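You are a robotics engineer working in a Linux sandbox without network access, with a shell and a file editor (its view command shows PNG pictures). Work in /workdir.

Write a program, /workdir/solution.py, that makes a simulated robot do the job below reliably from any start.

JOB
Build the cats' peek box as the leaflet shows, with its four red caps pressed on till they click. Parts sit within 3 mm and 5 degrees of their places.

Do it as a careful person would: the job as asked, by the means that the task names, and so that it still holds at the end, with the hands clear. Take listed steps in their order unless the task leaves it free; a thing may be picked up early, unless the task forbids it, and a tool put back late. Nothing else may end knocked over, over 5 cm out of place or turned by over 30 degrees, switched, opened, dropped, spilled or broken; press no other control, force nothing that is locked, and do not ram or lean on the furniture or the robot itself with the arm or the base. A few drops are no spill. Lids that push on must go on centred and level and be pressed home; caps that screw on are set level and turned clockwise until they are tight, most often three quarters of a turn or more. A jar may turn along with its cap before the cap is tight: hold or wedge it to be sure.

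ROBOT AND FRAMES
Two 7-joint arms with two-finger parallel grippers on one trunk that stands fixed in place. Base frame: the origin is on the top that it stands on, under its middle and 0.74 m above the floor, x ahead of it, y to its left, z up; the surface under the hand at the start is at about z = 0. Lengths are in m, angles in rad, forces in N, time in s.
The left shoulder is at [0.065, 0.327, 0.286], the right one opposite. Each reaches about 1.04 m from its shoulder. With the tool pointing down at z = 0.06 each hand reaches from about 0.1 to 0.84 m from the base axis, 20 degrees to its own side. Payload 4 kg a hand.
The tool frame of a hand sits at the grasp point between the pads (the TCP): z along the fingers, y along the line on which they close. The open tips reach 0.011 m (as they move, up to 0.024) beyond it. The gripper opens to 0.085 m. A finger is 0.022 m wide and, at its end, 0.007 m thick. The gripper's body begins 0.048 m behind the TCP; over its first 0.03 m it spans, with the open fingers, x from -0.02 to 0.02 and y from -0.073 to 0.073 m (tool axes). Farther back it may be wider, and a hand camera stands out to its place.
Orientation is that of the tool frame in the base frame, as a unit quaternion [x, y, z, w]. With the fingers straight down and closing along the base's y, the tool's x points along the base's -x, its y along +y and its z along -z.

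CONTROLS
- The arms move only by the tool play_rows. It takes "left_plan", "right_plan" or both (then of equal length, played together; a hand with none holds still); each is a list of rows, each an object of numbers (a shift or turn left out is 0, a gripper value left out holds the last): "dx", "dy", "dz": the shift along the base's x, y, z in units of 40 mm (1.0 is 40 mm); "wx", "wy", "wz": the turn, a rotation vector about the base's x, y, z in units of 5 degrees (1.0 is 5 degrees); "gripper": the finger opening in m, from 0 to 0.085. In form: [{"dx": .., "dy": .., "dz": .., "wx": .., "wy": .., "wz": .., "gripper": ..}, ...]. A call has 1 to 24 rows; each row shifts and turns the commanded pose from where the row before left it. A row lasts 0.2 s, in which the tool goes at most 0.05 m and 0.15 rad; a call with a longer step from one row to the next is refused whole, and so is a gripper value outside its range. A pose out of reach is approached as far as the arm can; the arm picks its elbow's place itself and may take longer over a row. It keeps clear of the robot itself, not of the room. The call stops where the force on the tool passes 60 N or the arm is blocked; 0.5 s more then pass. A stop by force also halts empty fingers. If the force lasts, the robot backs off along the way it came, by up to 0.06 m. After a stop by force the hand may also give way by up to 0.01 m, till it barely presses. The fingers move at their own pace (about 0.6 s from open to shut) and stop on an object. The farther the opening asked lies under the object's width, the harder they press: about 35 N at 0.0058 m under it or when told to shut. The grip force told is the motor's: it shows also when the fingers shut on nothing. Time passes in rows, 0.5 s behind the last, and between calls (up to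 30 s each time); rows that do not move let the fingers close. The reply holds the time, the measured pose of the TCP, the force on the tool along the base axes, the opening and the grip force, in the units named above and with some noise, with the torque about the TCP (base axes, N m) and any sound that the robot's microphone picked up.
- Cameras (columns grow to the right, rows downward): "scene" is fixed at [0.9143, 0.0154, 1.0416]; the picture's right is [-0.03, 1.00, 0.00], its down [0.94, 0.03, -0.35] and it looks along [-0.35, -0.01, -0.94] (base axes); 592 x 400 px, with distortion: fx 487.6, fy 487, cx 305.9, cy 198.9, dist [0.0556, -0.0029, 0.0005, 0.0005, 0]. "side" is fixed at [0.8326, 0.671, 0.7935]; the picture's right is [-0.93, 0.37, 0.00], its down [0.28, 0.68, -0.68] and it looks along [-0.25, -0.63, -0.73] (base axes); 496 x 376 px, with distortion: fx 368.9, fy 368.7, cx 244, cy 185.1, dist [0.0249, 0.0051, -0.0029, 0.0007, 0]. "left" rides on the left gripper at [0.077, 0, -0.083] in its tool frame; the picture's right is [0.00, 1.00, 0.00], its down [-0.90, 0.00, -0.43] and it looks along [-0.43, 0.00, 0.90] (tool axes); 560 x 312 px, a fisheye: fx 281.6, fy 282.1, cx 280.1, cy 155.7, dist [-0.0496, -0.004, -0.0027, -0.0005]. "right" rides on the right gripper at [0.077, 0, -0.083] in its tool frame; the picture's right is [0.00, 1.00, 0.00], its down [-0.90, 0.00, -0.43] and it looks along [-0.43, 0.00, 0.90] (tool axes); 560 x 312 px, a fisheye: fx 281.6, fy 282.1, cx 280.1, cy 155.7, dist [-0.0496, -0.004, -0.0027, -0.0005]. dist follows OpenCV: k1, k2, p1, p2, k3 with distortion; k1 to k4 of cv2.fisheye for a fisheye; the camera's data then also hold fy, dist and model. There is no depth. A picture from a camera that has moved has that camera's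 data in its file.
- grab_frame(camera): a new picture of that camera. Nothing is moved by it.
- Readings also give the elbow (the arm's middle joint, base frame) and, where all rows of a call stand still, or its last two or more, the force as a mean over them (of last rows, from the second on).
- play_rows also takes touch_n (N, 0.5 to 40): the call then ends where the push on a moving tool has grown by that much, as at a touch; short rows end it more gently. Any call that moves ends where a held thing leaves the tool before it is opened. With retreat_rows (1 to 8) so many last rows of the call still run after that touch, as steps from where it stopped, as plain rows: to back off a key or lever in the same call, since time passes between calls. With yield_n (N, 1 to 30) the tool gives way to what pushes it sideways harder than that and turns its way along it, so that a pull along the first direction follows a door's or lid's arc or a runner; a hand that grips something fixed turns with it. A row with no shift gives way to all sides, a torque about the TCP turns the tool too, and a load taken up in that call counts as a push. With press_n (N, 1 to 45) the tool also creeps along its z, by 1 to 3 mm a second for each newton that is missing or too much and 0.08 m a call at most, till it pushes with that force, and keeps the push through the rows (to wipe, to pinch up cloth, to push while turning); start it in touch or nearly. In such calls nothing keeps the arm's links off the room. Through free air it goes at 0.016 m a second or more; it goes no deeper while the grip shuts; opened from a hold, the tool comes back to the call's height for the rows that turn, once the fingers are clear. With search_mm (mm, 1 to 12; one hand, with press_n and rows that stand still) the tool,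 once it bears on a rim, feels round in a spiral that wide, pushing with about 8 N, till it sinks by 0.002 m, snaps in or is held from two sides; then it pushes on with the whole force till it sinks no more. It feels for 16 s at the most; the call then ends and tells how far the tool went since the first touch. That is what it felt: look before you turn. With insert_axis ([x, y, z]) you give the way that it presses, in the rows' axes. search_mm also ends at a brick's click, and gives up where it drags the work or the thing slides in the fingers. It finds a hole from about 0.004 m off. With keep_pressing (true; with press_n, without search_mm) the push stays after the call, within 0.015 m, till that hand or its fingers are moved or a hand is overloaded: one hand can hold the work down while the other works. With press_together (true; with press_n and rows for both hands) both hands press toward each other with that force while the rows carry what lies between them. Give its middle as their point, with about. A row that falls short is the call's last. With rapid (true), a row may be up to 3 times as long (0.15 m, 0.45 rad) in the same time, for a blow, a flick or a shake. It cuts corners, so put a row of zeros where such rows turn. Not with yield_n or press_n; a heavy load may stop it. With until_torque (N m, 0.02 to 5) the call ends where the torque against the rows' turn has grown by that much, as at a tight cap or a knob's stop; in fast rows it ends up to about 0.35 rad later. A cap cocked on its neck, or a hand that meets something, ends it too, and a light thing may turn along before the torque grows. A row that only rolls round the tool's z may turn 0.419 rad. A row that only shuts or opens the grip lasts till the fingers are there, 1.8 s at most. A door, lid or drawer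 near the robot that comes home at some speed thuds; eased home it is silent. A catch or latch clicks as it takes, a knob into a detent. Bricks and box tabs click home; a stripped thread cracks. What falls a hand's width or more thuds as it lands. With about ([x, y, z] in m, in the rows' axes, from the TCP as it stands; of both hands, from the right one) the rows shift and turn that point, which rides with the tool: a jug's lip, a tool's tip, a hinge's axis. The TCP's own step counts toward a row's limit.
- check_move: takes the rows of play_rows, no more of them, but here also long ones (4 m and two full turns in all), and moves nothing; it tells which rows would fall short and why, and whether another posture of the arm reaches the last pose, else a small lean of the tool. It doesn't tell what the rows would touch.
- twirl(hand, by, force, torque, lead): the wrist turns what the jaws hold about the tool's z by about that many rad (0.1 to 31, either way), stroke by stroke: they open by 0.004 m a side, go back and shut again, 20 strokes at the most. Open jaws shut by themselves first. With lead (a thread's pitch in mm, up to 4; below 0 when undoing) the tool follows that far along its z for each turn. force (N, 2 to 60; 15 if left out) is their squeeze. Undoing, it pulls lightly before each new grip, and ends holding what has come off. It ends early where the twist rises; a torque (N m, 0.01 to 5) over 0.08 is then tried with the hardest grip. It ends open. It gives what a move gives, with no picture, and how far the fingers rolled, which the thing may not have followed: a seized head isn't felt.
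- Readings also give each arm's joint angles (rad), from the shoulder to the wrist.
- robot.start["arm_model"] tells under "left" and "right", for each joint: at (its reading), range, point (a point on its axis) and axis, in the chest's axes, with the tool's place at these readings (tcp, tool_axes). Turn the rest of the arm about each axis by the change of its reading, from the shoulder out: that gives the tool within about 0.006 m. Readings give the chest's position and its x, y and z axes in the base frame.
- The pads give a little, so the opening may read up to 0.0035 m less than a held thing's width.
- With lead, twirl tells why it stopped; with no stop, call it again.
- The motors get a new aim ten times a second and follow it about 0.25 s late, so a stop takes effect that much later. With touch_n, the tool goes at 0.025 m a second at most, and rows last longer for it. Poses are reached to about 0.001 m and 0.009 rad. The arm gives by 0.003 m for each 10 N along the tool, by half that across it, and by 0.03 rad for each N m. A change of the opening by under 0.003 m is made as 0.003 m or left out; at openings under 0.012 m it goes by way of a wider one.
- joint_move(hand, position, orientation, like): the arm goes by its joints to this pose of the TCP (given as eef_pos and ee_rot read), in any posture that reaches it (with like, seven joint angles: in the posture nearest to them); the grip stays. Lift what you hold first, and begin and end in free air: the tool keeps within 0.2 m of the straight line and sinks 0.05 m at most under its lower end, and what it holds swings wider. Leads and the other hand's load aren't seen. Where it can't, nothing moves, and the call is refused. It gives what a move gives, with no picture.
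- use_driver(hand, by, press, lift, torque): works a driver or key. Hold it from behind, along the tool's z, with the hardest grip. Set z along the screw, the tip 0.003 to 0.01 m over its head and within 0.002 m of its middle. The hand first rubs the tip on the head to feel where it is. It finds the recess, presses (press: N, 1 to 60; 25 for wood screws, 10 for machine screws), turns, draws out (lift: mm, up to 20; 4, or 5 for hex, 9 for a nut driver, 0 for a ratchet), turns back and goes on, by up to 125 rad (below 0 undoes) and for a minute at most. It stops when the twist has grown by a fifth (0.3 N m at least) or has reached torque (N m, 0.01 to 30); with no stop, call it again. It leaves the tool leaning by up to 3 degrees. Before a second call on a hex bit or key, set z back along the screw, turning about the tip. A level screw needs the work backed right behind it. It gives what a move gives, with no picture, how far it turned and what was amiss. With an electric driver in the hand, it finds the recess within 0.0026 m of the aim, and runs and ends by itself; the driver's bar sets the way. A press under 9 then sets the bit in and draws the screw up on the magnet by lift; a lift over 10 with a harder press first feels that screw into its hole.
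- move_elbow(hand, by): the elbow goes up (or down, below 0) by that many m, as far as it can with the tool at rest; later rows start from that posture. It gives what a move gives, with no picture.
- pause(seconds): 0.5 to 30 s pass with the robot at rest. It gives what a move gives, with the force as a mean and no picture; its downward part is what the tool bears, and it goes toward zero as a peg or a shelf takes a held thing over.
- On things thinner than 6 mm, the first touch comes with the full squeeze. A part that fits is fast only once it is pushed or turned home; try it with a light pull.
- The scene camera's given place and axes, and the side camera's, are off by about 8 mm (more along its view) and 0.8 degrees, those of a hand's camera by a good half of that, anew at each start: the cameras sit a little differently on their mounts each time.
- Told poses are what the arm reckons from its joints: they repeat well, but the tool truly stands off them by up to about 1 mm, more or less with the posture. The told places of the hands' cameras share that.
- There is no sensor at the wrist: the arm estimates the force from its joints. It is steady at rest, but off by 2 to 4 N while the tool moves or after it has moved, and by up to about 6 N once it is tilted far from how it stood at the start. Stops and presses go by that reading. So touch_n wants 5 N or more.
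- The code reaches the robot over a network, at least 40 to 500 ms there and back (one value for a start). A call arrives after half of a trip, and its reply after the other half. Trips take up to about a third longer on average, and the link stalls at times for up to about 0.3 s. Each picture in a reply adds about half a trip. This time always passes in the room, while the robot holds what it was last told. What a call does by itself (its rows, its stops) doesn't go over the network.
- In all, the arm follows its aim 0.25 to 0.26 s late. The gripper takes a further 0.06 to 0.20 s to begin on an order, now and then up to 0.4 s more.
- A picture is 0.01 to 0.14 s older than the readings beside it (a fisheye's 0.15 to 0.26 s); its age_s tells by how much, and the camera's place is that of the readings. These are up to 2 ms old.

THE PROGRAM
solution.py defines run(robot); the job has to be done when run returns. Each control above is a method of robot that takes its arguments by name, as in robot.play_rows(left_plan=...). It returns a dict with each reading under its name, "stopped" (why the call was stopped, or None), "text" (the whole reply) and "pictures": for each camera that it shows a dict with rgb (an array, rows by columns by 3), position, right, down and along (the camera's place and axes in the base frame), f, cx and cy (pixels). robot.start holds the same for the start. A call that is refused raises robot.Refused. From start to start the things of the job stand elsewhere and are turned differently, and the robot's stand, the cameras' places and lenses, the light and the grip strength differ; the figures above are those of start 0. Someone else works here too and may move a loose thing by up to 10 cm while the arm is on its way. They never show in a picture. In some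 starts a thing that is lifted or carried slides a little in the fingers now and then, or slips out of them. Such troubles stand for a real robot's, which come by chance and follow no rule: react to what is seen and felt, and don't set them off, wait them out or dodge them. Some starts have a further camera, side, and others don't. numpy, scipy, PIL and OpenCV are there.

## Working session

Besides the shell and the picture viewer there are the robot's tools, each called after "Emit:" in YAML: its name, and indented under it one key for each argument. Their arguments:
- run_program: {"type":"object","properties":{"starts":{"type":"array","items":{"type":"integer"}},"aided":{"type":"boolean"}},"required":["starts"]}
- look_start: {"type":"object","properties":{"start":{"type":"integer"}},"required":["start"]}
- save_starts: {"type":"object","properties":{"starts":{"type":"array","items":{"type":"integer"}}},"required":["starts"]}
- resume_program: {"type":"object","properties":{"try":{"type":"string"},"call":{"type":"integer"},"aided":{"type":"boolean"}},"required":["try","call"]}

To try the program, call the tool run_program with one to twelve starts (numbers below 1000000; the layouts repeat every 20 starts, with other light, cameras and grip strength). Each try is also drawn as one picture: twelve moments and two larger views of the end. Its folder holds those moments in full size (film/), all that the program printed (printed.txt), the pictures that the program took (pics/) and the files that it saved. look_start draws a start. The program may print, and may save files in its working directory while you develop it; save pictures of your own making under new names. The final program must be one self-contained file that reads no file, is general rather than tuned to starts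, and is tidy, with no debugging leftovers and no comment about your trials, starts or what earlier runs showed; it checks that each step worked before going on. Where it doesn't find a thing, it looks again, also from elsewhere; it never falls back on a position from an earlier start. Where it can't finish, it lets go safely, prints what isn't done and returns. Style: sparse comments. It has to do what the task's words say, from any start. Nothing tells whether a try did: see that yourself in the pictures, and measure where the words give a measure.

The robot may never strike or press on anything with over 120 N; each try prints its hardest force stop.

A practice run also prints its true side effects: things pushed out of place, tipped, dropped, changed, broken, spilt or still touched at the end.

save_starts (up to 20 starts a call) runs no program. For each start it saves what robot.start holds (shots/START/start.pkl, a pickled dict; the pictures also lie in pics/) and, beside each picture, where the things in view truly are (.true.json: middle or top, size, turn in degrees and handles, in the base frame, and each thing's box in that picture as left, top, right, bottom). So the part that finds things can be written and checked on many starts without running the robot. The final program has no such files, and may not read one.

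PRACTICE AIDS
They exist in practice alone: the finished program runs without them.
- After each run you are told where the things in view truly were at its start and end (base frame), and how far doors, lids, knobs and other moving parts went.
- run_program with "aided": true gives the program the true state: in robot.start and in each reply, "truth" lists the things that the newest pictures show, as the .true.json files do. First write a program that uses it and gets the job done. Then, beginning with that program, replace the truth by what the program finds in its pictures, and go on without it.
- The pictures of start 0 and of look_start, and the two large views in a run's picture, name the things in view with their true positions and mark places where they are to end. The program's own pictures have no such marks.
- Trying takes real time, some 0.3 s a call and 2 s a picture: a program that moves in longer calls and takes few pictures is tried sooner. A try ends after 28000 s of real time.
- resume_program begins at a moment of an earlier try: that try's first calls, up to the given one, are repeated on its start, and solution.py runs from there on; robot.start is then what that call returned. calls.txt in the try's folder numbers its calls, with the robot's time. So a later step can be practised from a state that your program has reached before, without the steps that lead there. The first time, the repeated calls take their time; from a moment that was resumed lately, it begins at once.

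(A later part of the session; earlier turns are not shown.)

```bash
cd /workdir; wc runs/012_start200/log.txt; cut -c1-230 runs/012_start200/log.txt | head -130
```

```text
  276  5034 27175 runs/012_start200/log.txt
[2 5]     joint_move
[4 8]     joint_move
[37 73] adjust [0.93 0.89 0.92 0.82 0.92 0.74 0.79 0.92] #1
[78 151] cand lid [((0.73), [465, -205, 33])] #2
[78 151] cand long wall [((0.74), [454, 355, 38]), ((0.67), [404, 355, 38])] #3
[78 151] cand short wall [((0.76), [504, 354, 38]), ((0.72), [554, 354, 38])] #4
[78 151] cand short divider [((0.71), [604, 355, 41])] #5
[78 151] cand long divider [((0.7), [654, 354, 40])] #6
[78 151] adjust [0.93 0.89 0.92 0.82 0.92 0.74 0.78 0.92] #7
[78 151] cand post [((0.69), [634, -107, 54]), ((0.7), [634, -239, 54]), ((0.63), [635, -304, 54]), ((0.61), [612, -366, 43])] #8
[78 151] cand cap [((0.82), [647, 110, 18]), ((0.82), [647, 50, 18]), ((0.82), [647, -10, 18]), ((0.84), [647, 170, 17])] #9
[78 151] survey done cpu 57 mounts [ 6.15 -3.05 -1.75  0.28  0.13  0.1 ] [-1.83  3.   -4.13 -0.27 -0.28  0.34] #10
[78 151]     floor [499  80  10] z[0. 0. 1.] yaw-90
[78 151]     mat [529  76   0] z[0. 0. 1.] yaw-0
[78 151]     lid [ 465 -205   18] z[0. 0. 1.] yaw90
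[78 151]     long wall [454 355  67] z[ 0. -0. -1.] yaw90
[78 151]     long wall [404 355  10] z[0. 0. 1.] yaw90
[78 151]     short wall [504 354  10] z[-0.  0.  1.] yaw90
[78 151]     short wall [554 354  10] z[0. 0. 1.] yaw90
[78 151]     short divider [604 355  10] z[0. 0. 1.] yaw90
[78 151]     long divider [654 355   9] z[-0.  0.  1.] yaw-90
[78 151]     post [ 634 -107   12] z[ 0. -0.  1.] yaw-180
[78 151]     post [ 634 -239   12] z[0. 0. 1.] yaw90
[78 151]     post [ 635 -304   12] z[-0.  0.  1.] yaw180
[78 151]     post [ 612 -366    1] z[0. 0. 1.] yaw-71
[78 151]     cap [647 110   8] z[ 0. -0.  1.] yaw-138
[78 151]     cap [647  50   8] z[ 0. -0.  1.] yaw112
[78 151]     cap [647 -10   8] z[ 0. -0.  1.] yaw123
[78 151]     cap [647 170   7] z[ 0. -0.  1.] yaw174
[85 193] inspect long divider True +2 0.81 16 [654 354  10] z[ 0. -0.  1.] yaw-90 true[ 1.   0.6 -0.2] yaw90.0 tilt0 #11
[85 193] PLAN long divider 0.0 [654 354  10] z[ 0. -0.  1.] yaw-90 seat [ 0.  0. 12.] left [-20   0  67] z[ 0.  0. -1.] yaw180 lean 0 0 cpu 0.4 #12
[90 203] take left err [-0.12 -0.26 -0.06  0.44 -0.05 -0.02] true[ 0.6 -1.3 -0.4] yaw90.0 tilt0
[91 205]    width 0.0048 26.9 [1.3, 0.5, -0.1]
[98 216] gauge [0.49 0.72 0.88 0.81] inhand [-1.5   0.1  -0.21  0.03 -0.35  0.06] floor [-0.37  0.44 -0.17  0.04] obs [ 0.36 -0.08  0.54] err [ 0.58 -1.48 21.67 -0.05  0.33 -0.15] #13
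[99 218]       at [ 0.36  0.99 12.8   0.43  0.   -0.15] [-2.3, 0.9, -0.3] [-0.32, -0.4, -0.01]
[101 218] gauge [0.56 0.74 0.92 0.81] inhand [-2.91  0.46 -0.1  -0.11 -0.81 -0.17] floor [-0.05 -0.31 -0.12 -0.02] obs [ 0.41 -0.6   0.54] err [ 0.77 -0.11 12.79 -0.03 -0.15  0.09] #14
[102 220]       at [-0.23 -0.01 10.19 -0.03 -0.15  0.09] [-1.9, 0.2, -0.5] [-0.11, -0.15, -0.07]
[103 221]       at [-0.03 -0.11  6.29 -0.03 -0.15  0.09] [-0.2, 0.3, -0.6] [-0.15, -0.02, 0.05]
[104 223]     play_rows stopped in row 6 (left hand): touch
[104 223]       at [ 0.29 -0.5   0.22 -0.11  0.26  0.09] [0.4, 0.9, -0.7] [-0.07, 0.02, 0.12]
[106 223] gauge [0.57 0.71 0.86 0.81] inhand [-2.83  0.24 -0.59  0.19 -0.74 -0.19] floor [ 0.12 -0.01  0.04  0.03] obs [0.75 0.04 0.34] err [-0.03 -0.42  0.67 -0.05  0.63  0.09] #15
[110 227] confirm [ 0.27 -0.52  1.42 -0.94  0.15 -0.12] 0.76 true[ 0.9  0.5 -1.7] yaw90.0 tilt0 #16
[117 239] inspect short divider True +2 0.8 17 [604 355  11] z[0. 0. 1.] yaw90 true[ 0.7  0.4 -0.1] yaw90.0 tilt0 #17
[117 239] PLAN short divider 0.05 [604 355  11] z[0. 0. 1.] yaw90 seat [ 0.  0. 12.] left [-30   0  67] z[ 0.  0. -1.] yaw180 lean 0 0 cpu 0.2 #18
[122 249] take left err [ 1.05 -0.29 -0.29 -0.07 -0.03 -0.05] true[ 0.6 -0.3 -0.1] yaw90.0 tilt0
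[123 250]    width 0.0051 26.7 [-1.5, 1.2, -1.4]
[134 274] gauge [0.58 0.72 0.76 0.81] inhand [ 0.01  0.15  0.    0.07 -0.47  0.1 ] floor [-0.33  0.12  0.13 -0.04] obs [-0.33 -0.14 -0.28] err [-0.52  0.25 78.12 -0.01  0.73 -0.17] #19
[135 276]       at [-0.45  0.18 69.92 -0.24  0.15 -0.17] [0.8, 0.1, -0.4] [0.11, 0.16, -0.08]
[137 276] gauge [0.54 0.74 0.76 0.82] inhand [-0.1   0.1   0.5   0.11 -0.39  0.08] floor [-0.07 -0.2   0.05  0.03] obs [-0.39 -0.27 -0.34] err [-0.49  0.44 69.37 -0.23  0.1  -0.17] #20
[138 278]       at [-0.39  0.24 66.27 -0.23  0.1  -0.17] [2.2, 0.0, -0.9] [0.0, 0.32, -0.26]
[139 279]       at [-0.25 -0.16 63.71  0.23 -0.02 -0.29] [1.3, 0.5, -0.8] [-0.08, 0.34, -0.02]
[140 282]       at [-0.15 -0.36 39.01  0.23 -0.02  0.29] [-1.0, -0.7, -0.6] [-0.1, -0.11, -0.08]
[142 282] gauge [0.57 0.75 0.72 0.81] inhand [0.82 0.01 0.04 0.13 0.04 0.23] floor [ 0.23 -0.06  0.19 -0.05] obs [-0.43 -0.38 -0.46] err [ 0.54 -0.19 39.29  0.19 -0.41  0.19] #21
[143 284]       at [ 0.61 -0.53 36.05 -0.26 -0.3   0.19] [-1.5, -1.2, -0.7] [0.09, -0.24, 0.03]
[144 286]       at [-0.46 -0.16 33.04 -0.15  0.27 -0.27] [-0.5, 0.3, 0.0] [-0.01, 0.0, 0.0]
[145 289]       at [ 0.    0.48 12.82  0.31  0.05  0.3 ] [0.3, -0.1, -0.9] [0.02, -0.1, 0.05]
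[147 289] gauge [0.65 0.67 0.79 0.79] inhand [ 0.56 -0.28  0.55  0.26  0.01  0.41] floor [-0.34  0.07 -0.16  0.06] obs [-0.12 -0.14 -0.57] err [ 0.09  0.69 12.47  0.48  0.15  0.06] #22
[148 291]       at [ 0.1  -0.03  9.99 -0.1  -0.2  -0.06] [-0.6, -0.1, -0.8] [0.03, -0.05, 0.08]
[149 292]       at [ 0.5  -0.33  5.69 -0.1  -0.2  -0.06] [-0.1, 0.3, 0.6] [-0.08, -0.04, -0.09]
[150 294]       at [-0.14  0.14 -0.08  0.13  0.26 -0.06] [1.6, 1.0, 4.6] [-0.03, 0.3, -0.02]
[152 294] gauge [0.69 0.7  0.8  0.8 ] inhand [ 0.62 -0.37  0.6   0.4   0.01  0.45] floor [ 0.17  0.06 -0.33  0.02] obs [-0.38 -0.19 -0.04] err [-0.27  0.18  0.2   0.23  0.18 -0.12] #23
[156 298] confirm [-0.56 -0.39  0.12  0.07  0.51  0.04] 0.76 true[ 0.7 -0.1  0.7] yaw-180.0 tilt0 #24
[166 319] inspect post True +2 0.71 23 [ 635 -107   12] z[ 0. -0.  1.] yaw-179 true[ 0.1 -0.5 -1.1] yaw-180.0 tilt0 #25
[173 333] cand post [((0.63), [635, -238, 54]), ((0.63), [635, -239, 54]), ((0.63), [635, -239, 54])] #26
[173 333] inspect post True +2 0.6 34 [ 635 -239   12] z[0. 0. 1.] yaw91 true[ 0.3 -0.5 -0.9] yaw90.0 tilt0 #27
[177 348] cand post [((0.62), [635, -304, 54]), ((0.62), [635, -304, 54]), ((0.62), [635, -304, 54])] #28
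[177 348] inspect post True +1 0.62 29 [ 635 -304   12] z[ 0. -0.  1.] yaw-180 true[ 0.2 -0.6 -1.2] yaw-180.0 tilt0 #29
[177 348] cand post [((0.59), [612, -366, 43]), ((0.59), [612, -366, 43])] #30
[177 348] inspect post True +0 0.59 15 [ 612 -366    1] z[ 0. -0.  1.] yaw-70 true[ 0.  -0.9 -1.3] yaw-70.0 tilt0 #31
[177 348] PLAN post 0.0 [ 635 -107   12] z[ 0. -0.  1.] yaw-179 seat [97. 67.  5.] right [ 0  0 65] z[ 0.  0. -1.] yaw-90 lean 0 0 cpu 0.6 #32
[182 367] take right err [ 0.05  0.5  -0.16  0.01  0.16  0.05] true[-0.1  0.1 -1.1] yaw-180.0 tilt0
[183 369]    width 0.0259 29.0 [0.6, 0.7, 0.1]
[191 385] gauge [0.59 0.74 0.85 0.83] inhand [-1.1   0.17  0.54  0.03 -0.22 -0.08] floor [ 0.24 -0.11  0.25 -0.03] obs [ 0.19 -0.57  0.22] err [-0.07  0.24 28.86  0.1  -0.06  0.21] #33
[192 387]       at [ 0.53  0.61 20.46 -0.01 -0.06  0.21] [0.6, 0.2, 0.3] [-0.05, 0.04, -0.01]
[194 387] gauge [0.57 0.68 0.84 0.83] inhand [-1.11  0.34  0.63 -0.04 -0.16 -0.03] floor [-0.16  0.2  -0.27 -0.  ] obs [ 0.16 -0.62  0.24] err [ 0.68  0.25 20.75 -0.13 -0.15  0.17] #34
[195 389]       at [ 0.58  0.09 16.55 -0.01 -0.15 -0.4 ] [0.1, -0.5, -1.6] [-0.07, -0.01, 0.12]
[196 390]       at [-0.02  0.08 13.45 -0.01 -0.15  0.17] [-0.1, 0.5, -1.3] [-0.09, -0.01, 0.12]
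[197 393]     play_rows stopped in row 10 (right hand): touch
[197 393]       at [ 0.18 -0.02  1.25 -0.01 -0.15  0.06] [1.1, -1.7, -0.7] [0.1, 0.22, 0.07]
[199 393] gauge [0.57 0.67 0.83 0.81] inhand [-1.25  0.46  0.92 -0.14 -0.13 -0.09] floor [-0.03 -0.06  0.01 -0.03] obs [ 0.05 -0.22  0.35] err [ 0.12 -0.04  1.11 -0.2  -0.2   0.15] #35
[200 396]     play_rows stopped in row 6 (right hand): touch
[200 396]       at [ 0.52  0.25  1.01 -0.2  -0.2   0.26] [1.5, -2.2, -1.4] [0.17, 0.28, 0.03]
[202 396] gauge [0.54 0.64 0.84 0.82] inhand [-1.38  0.57  1.11 -0.31 -0.12 -0.09] floor [-0.05 -0.03 -0.08  0.01] obs [-0.07 -0.18  0.51] err [ 0.43  0.17  0.98 -0.4  -0.22  0.25] #36
[206 399] confirm [-0.51  0.16  0.79 -0.1   0.09  0.17] 0.71 true[ 0.9 -0.2  0. ] yaw91.0 tilt0 #37
[206 399] PLAN post 0.0 [ 635 -239   12] z[0. 0. 1.] yaw91 seat [-97. -67.   5.] right [ 0  0 65] z[ 0.  0. -1.] yaw180 lean 0 0 cpu 0.3 #38
[211 409] take right err [ 0.12  0.68 -0.04 -0.15  0.33 -0.04] true[ 0.  -0.5 -1.1] yaw90.0 tilt0
[212 410]    width 0.0259 28.5 [0.1, -0.3, 0.0]
[220 429] PRINT Setback: there is no view of the post
[224 440]     play_rows stopped in row 7 (right hand): touch
[236 459] cand post [((0.65), [414, -419, 43]), ((0.65), [414, -419, 43])] #39
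[236 459] inspect post True +3 0.65 35 [ 414 -419    1] z[ 0. -0.  1.] yaw-90 true[-0.4  0.3 -1.3] yaw-90.0 tilt0 #40
[246 483] cand post [((0.65), [635, -305, 54]), ((0.65), [635, -305, 54]), ((0.65), [635, -305, 54])] #41
[246 483] inspect post True +3 0.67 36 [ 635 -305   12] z[ 0. -0.  1.] yaw180 true[ 0.  -0.3 -0.9] yaw-180.0 tilt0 #42
[246 483] cand post [((0.6), [612, -367, 43]), ((0.6), [612, -367, 43]), ((0.6), [612, -366, 43])] #43
[246 483] inspect post True +0 0.6 25 [ 612 -367    1] z[0. 0. 1.] yaw-69 true[ 0.1 -0.5 -1.2] yaw-70.0 tilt0 #44
[246 483] PLAN post 0.0 [ 414 -419    1] z[ 0. -0.  1.] yaw-90 seat [-97. -67.   5.] right [ 0  0 65] z[ 0.  0. -1.] yaw90 lean 0 0 cpu 0.3 #45
[252 505] take right err [ 0.62  0.3  -0.04 -0.15  0.17  0.08] true[ 0.1  0.  -1.2] yaw-90.0 tilt0
[253 506]    width 0.0259 29.3 [-0.1, -1.7, -1.8]
[262 524] gauge [0.6  0.68 0.75 0.88] inhand [-1.11 -0.11  0.53 -0.36  0.    0.07] floor [0.09 0.52 0.56 0.07] obs [-0.76  0.33  0.62] err [-1.06 -0.21 27.89 -0.17  0.29 -0.32] #46
[263 526]       at [-0.46  0.99 18.89 -0.17  0.29 -0.32] [0.2, -0.5, -1.4] [-0.02, 0.02, 0.03]
[265 526] gauge [0.61 0.6  0.72 0.87] inhand [-0.95 -0.13  0.31 -0.35 -0.06  0.06] floor [ 0.22 -0.04  0.38  0.04] obs [-0.52  0.52  0.47] err [-0.45  1.1  18.58 -0.2   0.27 -0.35] #47
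[266 528]       at [ 0.53  0.11 16.98  0.25 -0.07  0.22] [1.2, -0.9, -1.4] [0.06, 0.17, -0.03]
[267 529]       at [-0.27 -0.46 13.77 -0.43 -0.07 -0.24] [1.4, 0.7, -1.5] [-0.22, 0.26, -0.12]
[268 532]     play_rows stopped in row 10 (right hand): touch
[268 532]       at [ 0.2   0.02  0.38 -0.09  0.04  0.11] [0.8, 0.9, 0.5] [-0.09, 0.15, -0.03]
[270 532] gauge [0.57 0.64 0.73 0.86] inhand [-1.18 -0.16  0.47 -0.27 -0.13  0.05] floor [-0.11 -0.12 -0.39  0.06] obs [-0.72  0.3   0.69] err [0.18 0.24 0.54 0.   0.04 0.06] #48
[274 536] confirm [ 0.19 -0.15  0.55 -0.51  0.01  0.46] 0.69 true[ 1.2  0.3 -0.7] yaw-89.0 tilt0 #49
[274 536] PLAN post 0.0 [ 635 -305   12] z[ 0. -0.  1.] yaw180 seat [ 97. -67.   5.] right [ 0  0 65] z[ 0.  0. -1.] yaw90 lean 0 0 cpu 0.2 #50
[280 548] take right err [-0.21 -0.28 -0.63 -0.2   0.2  -0.13] true[ 0.  -0.5 -1.1] yaw-180.0 tilt0
[281 550]    width 0.0259 28.7 [1.0, -0.7, 0.1]
[286 559] PRINT Setback: there is no view of the post
[289 567]     play_rows stopped in row 7 (right hand): touch
[301 587] cand post [((0.62), [416, -421, 43]), ((0.61), [416, -421, 43])] #51
[301 587] inspect post True +3 0.62 29 [ 416 -421    1] z[0. 0. 1.] yaw0 true[-0.3 -0.3 -1.3] yaw1.0 tilt0 #52
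[307 603] cand post [((0.64), [612, -367, 43]), ((0.64), [612, -367, 43])] #53
[307 603] inspect post True +2 0.64 25 [ 612 -367    1] z[ 0. -0.  1.] yaw-71 true[-0.1 -0.4 -1.3] yaw-70.0 tilt0 #54
[307 603] PLAN post 0.0 [ 612 -367    1] z[ 0. -0.  1.] yaw-71 seat [ 97. -67.   5.] right [ 0  0 65] z[ 0.  0. -1.] yaw90 lean 0 0 cpu 0.2 #55
[312 617] take right err [-0.26  0.44 -0.11  0.2  -0.18  0.04] true[ 0.3 -0.2 -1.1] yaw-70.0 tilt0
[313 618]    width 0.0259 29.0 [0.2, -0.1, -1.0]
[317 625] PRINT Setback: there is no view of the post
[320 633]     play_rows stopped in row 7 (right hand): touch
[332 653] cand post [((0.61), [416, -421, 43]), ((0.61), [416, -421, 43]), ((0.61), [416, -421, 43])] #56
[332 653] inspect post True +3 0.61 35 [ 416 -421    1] z[0. 0. 1.] yaw0 true[-0.2 -0.3 -1.3] yaw1.0 tilt0 #57
[336 667] cand post [((0.62), [526, -420, 43]), ((0.62), [526, -420, 43])] #58
[336 667] inspect post True +1 0.61 17 [ 526 -420    1] z[-0. -0.  1.] yaw0 true[ 0.3 -0.4 -1.3] yaw1.0 tilt0 #59
[336 667] PLAN post 0.0 [ 416 -421    1] z[0. 0. 1.] yaw0 seat [ 97. -67.   5.] right [ 0  0 65] z[ 0.  0. -1.] yaw90 lean 0 0 cpu 0.2 #60
[341 680] take right err [ 0.6   0.1  -0.39 -0.08  0.24 -0.2 ] true[-0.5  0.3 -1.2] yaw1.0 tilt0
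[342 682]    width 0.0259 28.8 [-0.8, -2.0, -0.7]
[346 689] PRINT Setback: there is no view of the post
[349 697]     play_rows stopped in row 7 (right hand): touch
```

View /workdir/runs/012_start200/film.png

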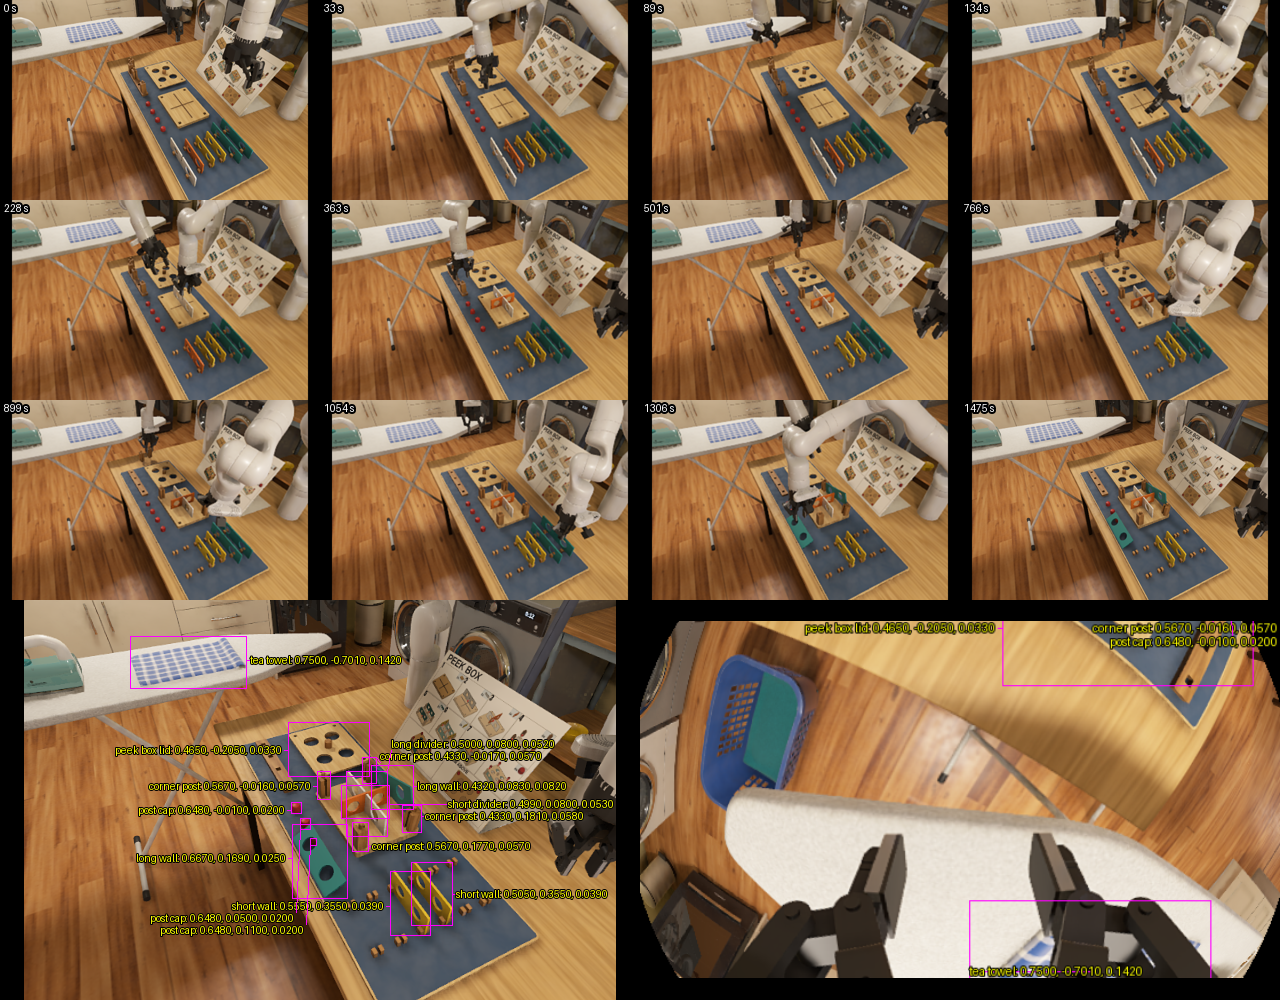

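```bash
cd /workdir && sed -n '131,276p' runs/012_start200/log.txt | grep -v "cand post\|inspect post\|width" | awk '/PLAN long wall/{f=1} f||/PRINT/' | cut -c1-210 | head -90
```

```text
[375 752] PRINT Setback: there is no view of the post
[409 829] PRINT Setback: there is no view of the post
[438 893] PRINT Setback: there is no view of the post
[519 1037] PLAN long wall 0.05 [404 354  10] z[0. 0. 1.] yaw90 seat [ 0. 67. 16.] left [30  0 63] z[ 0.  0. -1.] yaw-0 lean 0 0 cpu 0.6 #92
[524 1046] take left err [ 0.6  -0.42 -0.45  0.24 -0.12 -0.09] true[ 0.9  1.2 -0.8] yaw90.0 tilt0
[533 1065] PRINT Setback: there is no view of the long wall
[536 1072]     play_rows stopped in row 8 (left hand): touch
[545 1086] inspect long wall True +2 0.81 278 [454 354  67] z[-0. -0. -1.] yaw90 true[ 1.   0.6 -0.6] yaw90.0 tilt0 #93
[555 1105] cand long wall [((0.81), [666, 169, 25])] #94
[555 1105] inspect long wall True +3 0.81 383 [641 169  39] z[ 0.88  0.   -0.48] yaw-90 true[ 1.   0.2 -0.1] yaw-90.0 tilt61 #95
[555 1105] PLAN long wall 0.05 [454 354  67] z[-0. -0. -1.] yaw90 seat [  0. -67.  73.] left [-30   0  -6] z[0. 0. 1.] yaw180 lean 0 0 cpu 0.4 #96
[560 1117] take left err [-0.32 -0.77 -0.   -0.12  0.05 -0.27] true[ 1.2 -0.3 -0.6] yaw90.0 tilt0
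[570 1136] gauge [0.64 0.76 0.79 0.74] inhand [-0.95  0.5  -0.35  0.26  0.15 -0.16] floor [-1.08  0.01 -0.28  0.11] obs [ 0.35 -1.17 -0.52] err [ 2.17 -1.68 91.93 -0.07  0.14 -0.49] #97
[571 1138]       at [-0.07  0.72 81.83 -0.07  0.14 -0.01] [-0.9, -1.5, -0.3] [0.18, -0.02, -0.1]
[573 1138] gauge [0.65 0.76 0.81 0.75] inhand [-0.94  0.55 -0.66  0.27  0.17 -0.16] floor [-0.02  0.03 -0.07 -0.06] obs [ 0.27 -1.07 -0.29] err [-0.02  0.59 82.2  -0.02  0.13  0.05] #98
[574 1140]       at [-0.02 -0.21 78.3  -0.02  0.13  0.05] [-1.2, -0.5, -0.2] [-0.08, -0.23, 0.1]
[575 1142]       at [-0.22 -0.41 75.3  -0.02  0.13  0.05] [-0.9, -0.6, -1.7] [0.04, -0.21, -0.02]
[576 1144]       at [-0.16 -0.28 65.73  0.3  -0.52  0.05] [1.0, 0.7, 0.4] [-0.15, 0.12, 0.04]
[578 1144] gauge [0.63 0.73 0.81 0.74] inhand [-0.83  0.53 -0.74  0.24  0.06 -0.16] floor [-0.13 -0.01 -0.04 -0.  ] obs [ 0.38 -1.16 -0.23] err [-0.01 -0.11 65.89  0.16 -0.53  0.05] #99
[579 1146]       at [ 0.53  0.86 62.65 -0.17  0.12  0.05] [-1.8, 1.4, -1.3] [-0.39, -0.11, -0.03]
[580 1147]       at [-0.36  0.16 59.71 -0.09  0.04  0.05] [-1.4, 0.6, -0.6] [-0.2, -0.14, 0.06]
[581 1150]     play_rows stopped in row 13 (left hand): touch
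[581 1150]       at [-0.84 -0.85 40.3  -0.25 -0.12 -0.11] [1.0, -4.4, -0.4] [0.03, -0.06, 0.06]
[583 1150] gauge [0.62 0.38 0.76 0.71] inhand [-2.37  0.58 -1.04 -0.12  7.89 -0.2 ] floor [ 0.02 -0.14  0.26  0.04] obs [ 0.2  -1.44 -0.22] err [-0.84 -2.28 40.31  7.64 -0.5  -0.07] #100
[584 1153]     play_rows stopped in row 7 (left hand): touch
[584 1153]       at [-0.24 -3.46 35.11  7.8  -0.5  -0.07] [-1.4, -3.6, 1.2] [-0.01, -0.34, -0.03]
[586 1153] gauge [0.5  0.32 0.76 0.7 ] inhand [-3.93  0.54 -4.14  0.06  7.52 -0.32] floor [ 0.03  0.25 -0.17 -0.06] obs [ 0.34 -1.54 -0.37] err [-0.27 -5.3  38.45  7.39 -0.27  0.11] #101
[587 1156]     play_rows stopped in row 6 (left hand): touch
[587 1156]       at [ 0.13 -5.   38.59  7.14 -0.35  0.11] [-1.7, -3.7, 1.5] [0.06, -0.29, -0.01]
[591 1159] confirm [-1.01 -0.14  0.26 -0.4  -0.6  -0.02] 0.46 true[ 0.7  2.2 27.4] yaw-90.0 tilt19 #102
[591 1159] PRINT Setback: there is no way to take a long wall
[597 1170] inspect long wall True +2 0.73 241 [641 169  39] z[ 0.9   0.01 -0.44] yaw-89 true[ 0.7 -0.1 -1.2] yaw-90.0 tilt62 #103
[597 1170] PRINT Setback: there is no way to take a long wall
[603 1181] inspect long wall True +2 0.76 260 [641 169  39] z[ 0.89  0.01 -0.46] yaw-90 true[ 0.8  0.1 -0.3] yaw-90.0 tilt62 #104
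[603 1181] PRINT Setback: there is no way to take a long wall
[609 1191] inspect long wall True +2 0.74 245 [641 169  38] z[ 0.9   0.01 -0.44] yaw-89 true[ 0.7  0.2 -0.9] yaw-90.0 tilt62 #105
[609 1191] PRINT Setback: there is no way to take a long wall
[615 1202] inspect long wall True +2 0.76 262 [641 169  39] z[ 0.88  0.01 -0.47] yaw-90 true[ 0.7  0.1 -0.6] yaw-90.0 tilt62 #106
[615 1202] PRINT Setback: there is no way to take a long wall
[621 1212] inspect long wall True +2 0.75 250 [641 169  38] z[ 0.9   0.01 -0.43] yaw-90 true[ 0.5  0.2 -0.9] yaw-90.0 tilt62 #107
[621 1212] PRINT Setback: there is no way to take a long wall
[627 1223] inspect long wall True +2 0.76 261 [641 169  39] z[ 0.88  0.   -0.47] yaw-90 true[ 0.8  0.2 -0.4] yaw-90.0 tilt62 #108
[627 1223] PRINT Setback: there is no way to take a long wall
[633 1233] inspect long wall True +2 0.73 243 [641 169  38] z[ 0.9   0.01 -0.43] yaw-89 true[ 0.5  0.1 -0.8] yaw-90.0 tilt62 #109
[633 1233] PRINT Setback: there is no way to take a long wall
[639 1244] inspect long wall True +2 0.76 263 [641 169  39] z[ 0.88  0.01 -0.47] yaw-90 true[ 0.8  0.1 -0.5] yaw-90.0 tilt62 #110
[639 1244] PRINT Setback: there is no way to take a long wall
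[645 1254] inspect long wall True +2 0.74 247 [641 169  38] z[ 0.9   0.01 -0.43] yaw-90 true[ 0.4  0.2 -0.9] yaw-90.0 tilt62 #111
[645 1254] PRINT Setback: there is no way to take a long wall
[651 1264] inspect long wall True +2 0.75 259 [641 169  39] z[ 0.88  0.01 -0.47] yaw-90 true[ 0.6  0.1 -0.5] yaw-90.0 tilt62 #112
[651 1264] PRINT Setback: there is no way to take a long wall
[657 1275] inspect long wall True +2 0.76 252 [641 169  38] z[ 0.9   0.01 -0.43] yaw-90 true[ 0.5  0.1 -0.8] yaw-90.0 tilt62 #113
[657 1275] PRINT Setback: there is no way to take a long wall
[663 1285] inspect long wall True +2 0.77 263 [641 169  39] z[ 0.88  0.   -0.47] yaw-90 true[ 0.6 -0.  -0.4] yaw-90.0 tilt62 #114
[663 1285] PRINT Setback: there is no way to take a long wall
[669 1296] inspect long wall True +2 0.74 245 [641 169  38] z[ 0.9   0.01 -0.44] yaw-89 true[ 0.5  0.1 -1.1] yaw-90.0 tilt62 #115
[669 1296] PRINT Setback: there is no way to take a long wall
[675 1306] inspect long wall True +2 0.76 261 [641 169  39] z[ 0.88  0.01 -0.47] yaw-90 true[ 0.7  0.2 -0.4] yaw-90.0 tilt62 #116
[675 1306] PRINT Setback: there is no way to take a long wall
[681 1316] inspect long wall True +2 0.75 251 [641 169  38] z[ 0.9   0.01 -0.43] yaw-89 true[ 0.4  0.1 -0.9] yaw-90.0 tilt62 #117
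[681 1316] PRINT Setback: there is no way to take a long wall
[687 1327] inspect long wall True +2 0.76 261 [641 169  39] z[ 0.89  0.01 -0.47] yaw-90 true[ 0.8  0.2 -0.3] yaw-90.0 tilt62 #118
[687 1327] PRINT Setback: there is no way to take a long wall
[693 1337] inspect long wall True +2 0.75 252 [641 169  38] z[ 0.9   0.01 -0.43] yaw-90 true[ 0.5  0.2 -0.8] yaw-90.0 tilt62 #119
[693 1337] PRINT Setback: there is no way to take a long wall
[699 1348] inspect long wall True +2 0.76 259 [641 169  39] z[ 0.88  0.   -0.47] yaw-90 true[ 0.9 -0.  -0.5] yaw-90.0 tilt62 #120
[699 1348] PRINT Setback: there is no way to take a long wall
[705 1358] inspect long wall True +2 0.76 253 [641 169  38] z[ 0.9   0.01 -0.43] yaw-90 true[ 0.6 -0.  -0.7] yaw-90.0 tilt62 #121
[705 1358] PRINT Setback: there is no way to take a long wall
[711 1368] inspect long wall True +2 0.75 257 [641 169  39] z[ 0.88  0.   -0.48] yaw-90 true[ 0.7  0.2 -0.5] yaw-90.0 tilt62 #122
[711 1368] PRINT Setback: there is no way to take a long wall
[717 1378] inspect long wall True +2 0.74 247 [641 169  38] z[ 0.9   0.01 -0.43] yaw-90 true[ 0.5  0.  -0.8] yaw-90.0 tilt62 #123
[717 1378] PRINT Setback: there is no way to take a long wall
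[723 1388] inspect long wall True +2 0.76 261 [641 169  39] z[ 0.88  0.01 -0.47] yaw-90 true[ 0.7 -0.  -0.6] yaw-90.0 tilt62 #124
[723 1388] PRINT Setback: there is no way to take a long wall
[729 1399] inspect long wall True +2 0.76 255 [641 169  38] z[ 0.9   0.01 -0.43] yaw-90 true[ 0.4  0.2 -0.6] yaw-90.0 tilt62 #125
[729 1399] PRINT Setback: there is no way to take a long wall
[735 1409] inspect long wall True +2 0.75 258 [641 169  38] z[ 0.89  0.01 -0.46] yaw-90 true[ 0.7  0.1 -0.2] yaw-90.0 tilt62 #126
[735 1409] PRINT Setback: there is no way to take a long wall
[741 1419] inspect long wall True +2 0.75 249 [641 169  38] z[ 0.9   0.01 -0.43] yaw-89 true[ 0.4  0.1 -0.8] yaw-90.0 tilt62 #127
[741 1419] PRINT Setback: there is no way to take a long wall
[747 1430] inspect long wall True +2 0.75 259 [641 169  39] z[ 0.88  0.01 -0.47] yaw-90 true[ 0.8  0.2 -0.3] yaw-90.0 tilt62 #128
[747 1430] PRINT Setback: there is no way to take a long wall
[753 1440] inspect long wall True +2 0.75 250 [641 169  38] z[ 0.9   0.01 -0.43] yaw-90 true[ 0.6 -0.1 -0.8] yaw-90.0 tilt62 #129
[753 1440] PRINT Setback: there is no way to take a long wall
[759 1450] inspect long wall True +2 0.75 257 [641 169  39] z[ 0.88  0.   -0.47] yaw-90 true[ 0.8  0.2 -0.6] yaw-90.0 tilt62 #130
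[759 1450] PRINT Setback: there is no way to take a long wall
[765 1460] inspect long wall True +2 0.75 251 [641 169  38] z[ 0.9   0.01 -0.43] yaw-90 true[ 0.4  0.1 -0.8] yaw-90.0 tilt62 #131
[765 1460] PRINT Setback: there is no way to take a long wall
[771 1475] PRINT Not done: ['long wall', 'short wall', 'lid', 'cap']
```

```bash
cd /workdir && wc -l src/*.py dev/*.py && cat mk.sh
```

```text
   197 src/a_geom.py
   153 src/b_shapes.py
   236 src/c_vision.py
   200 src/d_search.py
   158 src/e_arm.py
   176 src/f_room.py
   160 src/g_find.py
   158 src/h_plan.py
   222 src/i_job.py
    50 dev/base.py
    22 dev/cam0.py
    30 dev/e1.py
    70 dev/e2.py
    38 dev/e3.py
    17 dev/fake.py
    47 dev/lib.py
    17 dev/mont.py
    26 dev/t1.py
    15 dev/t2.py
    30 dev/t3.py
    27 dev/t4.py
    33 dev/t5.py
    19 dev/t6.py
    15 dev/t7.py
     9 dev/t8.py
    10 dev/t9.py
   106 dev/tail.py
     8 dev/truthworld.py
  2249 total
#!/bin/bash
cd /workdir; if [ "$1" = final ]; then cat src/*.py > solution.py; else cat src/*.py dev/tail.py > solution.py; fi; python3 -m py_compile solution.py && rm -rf __pycache__
```

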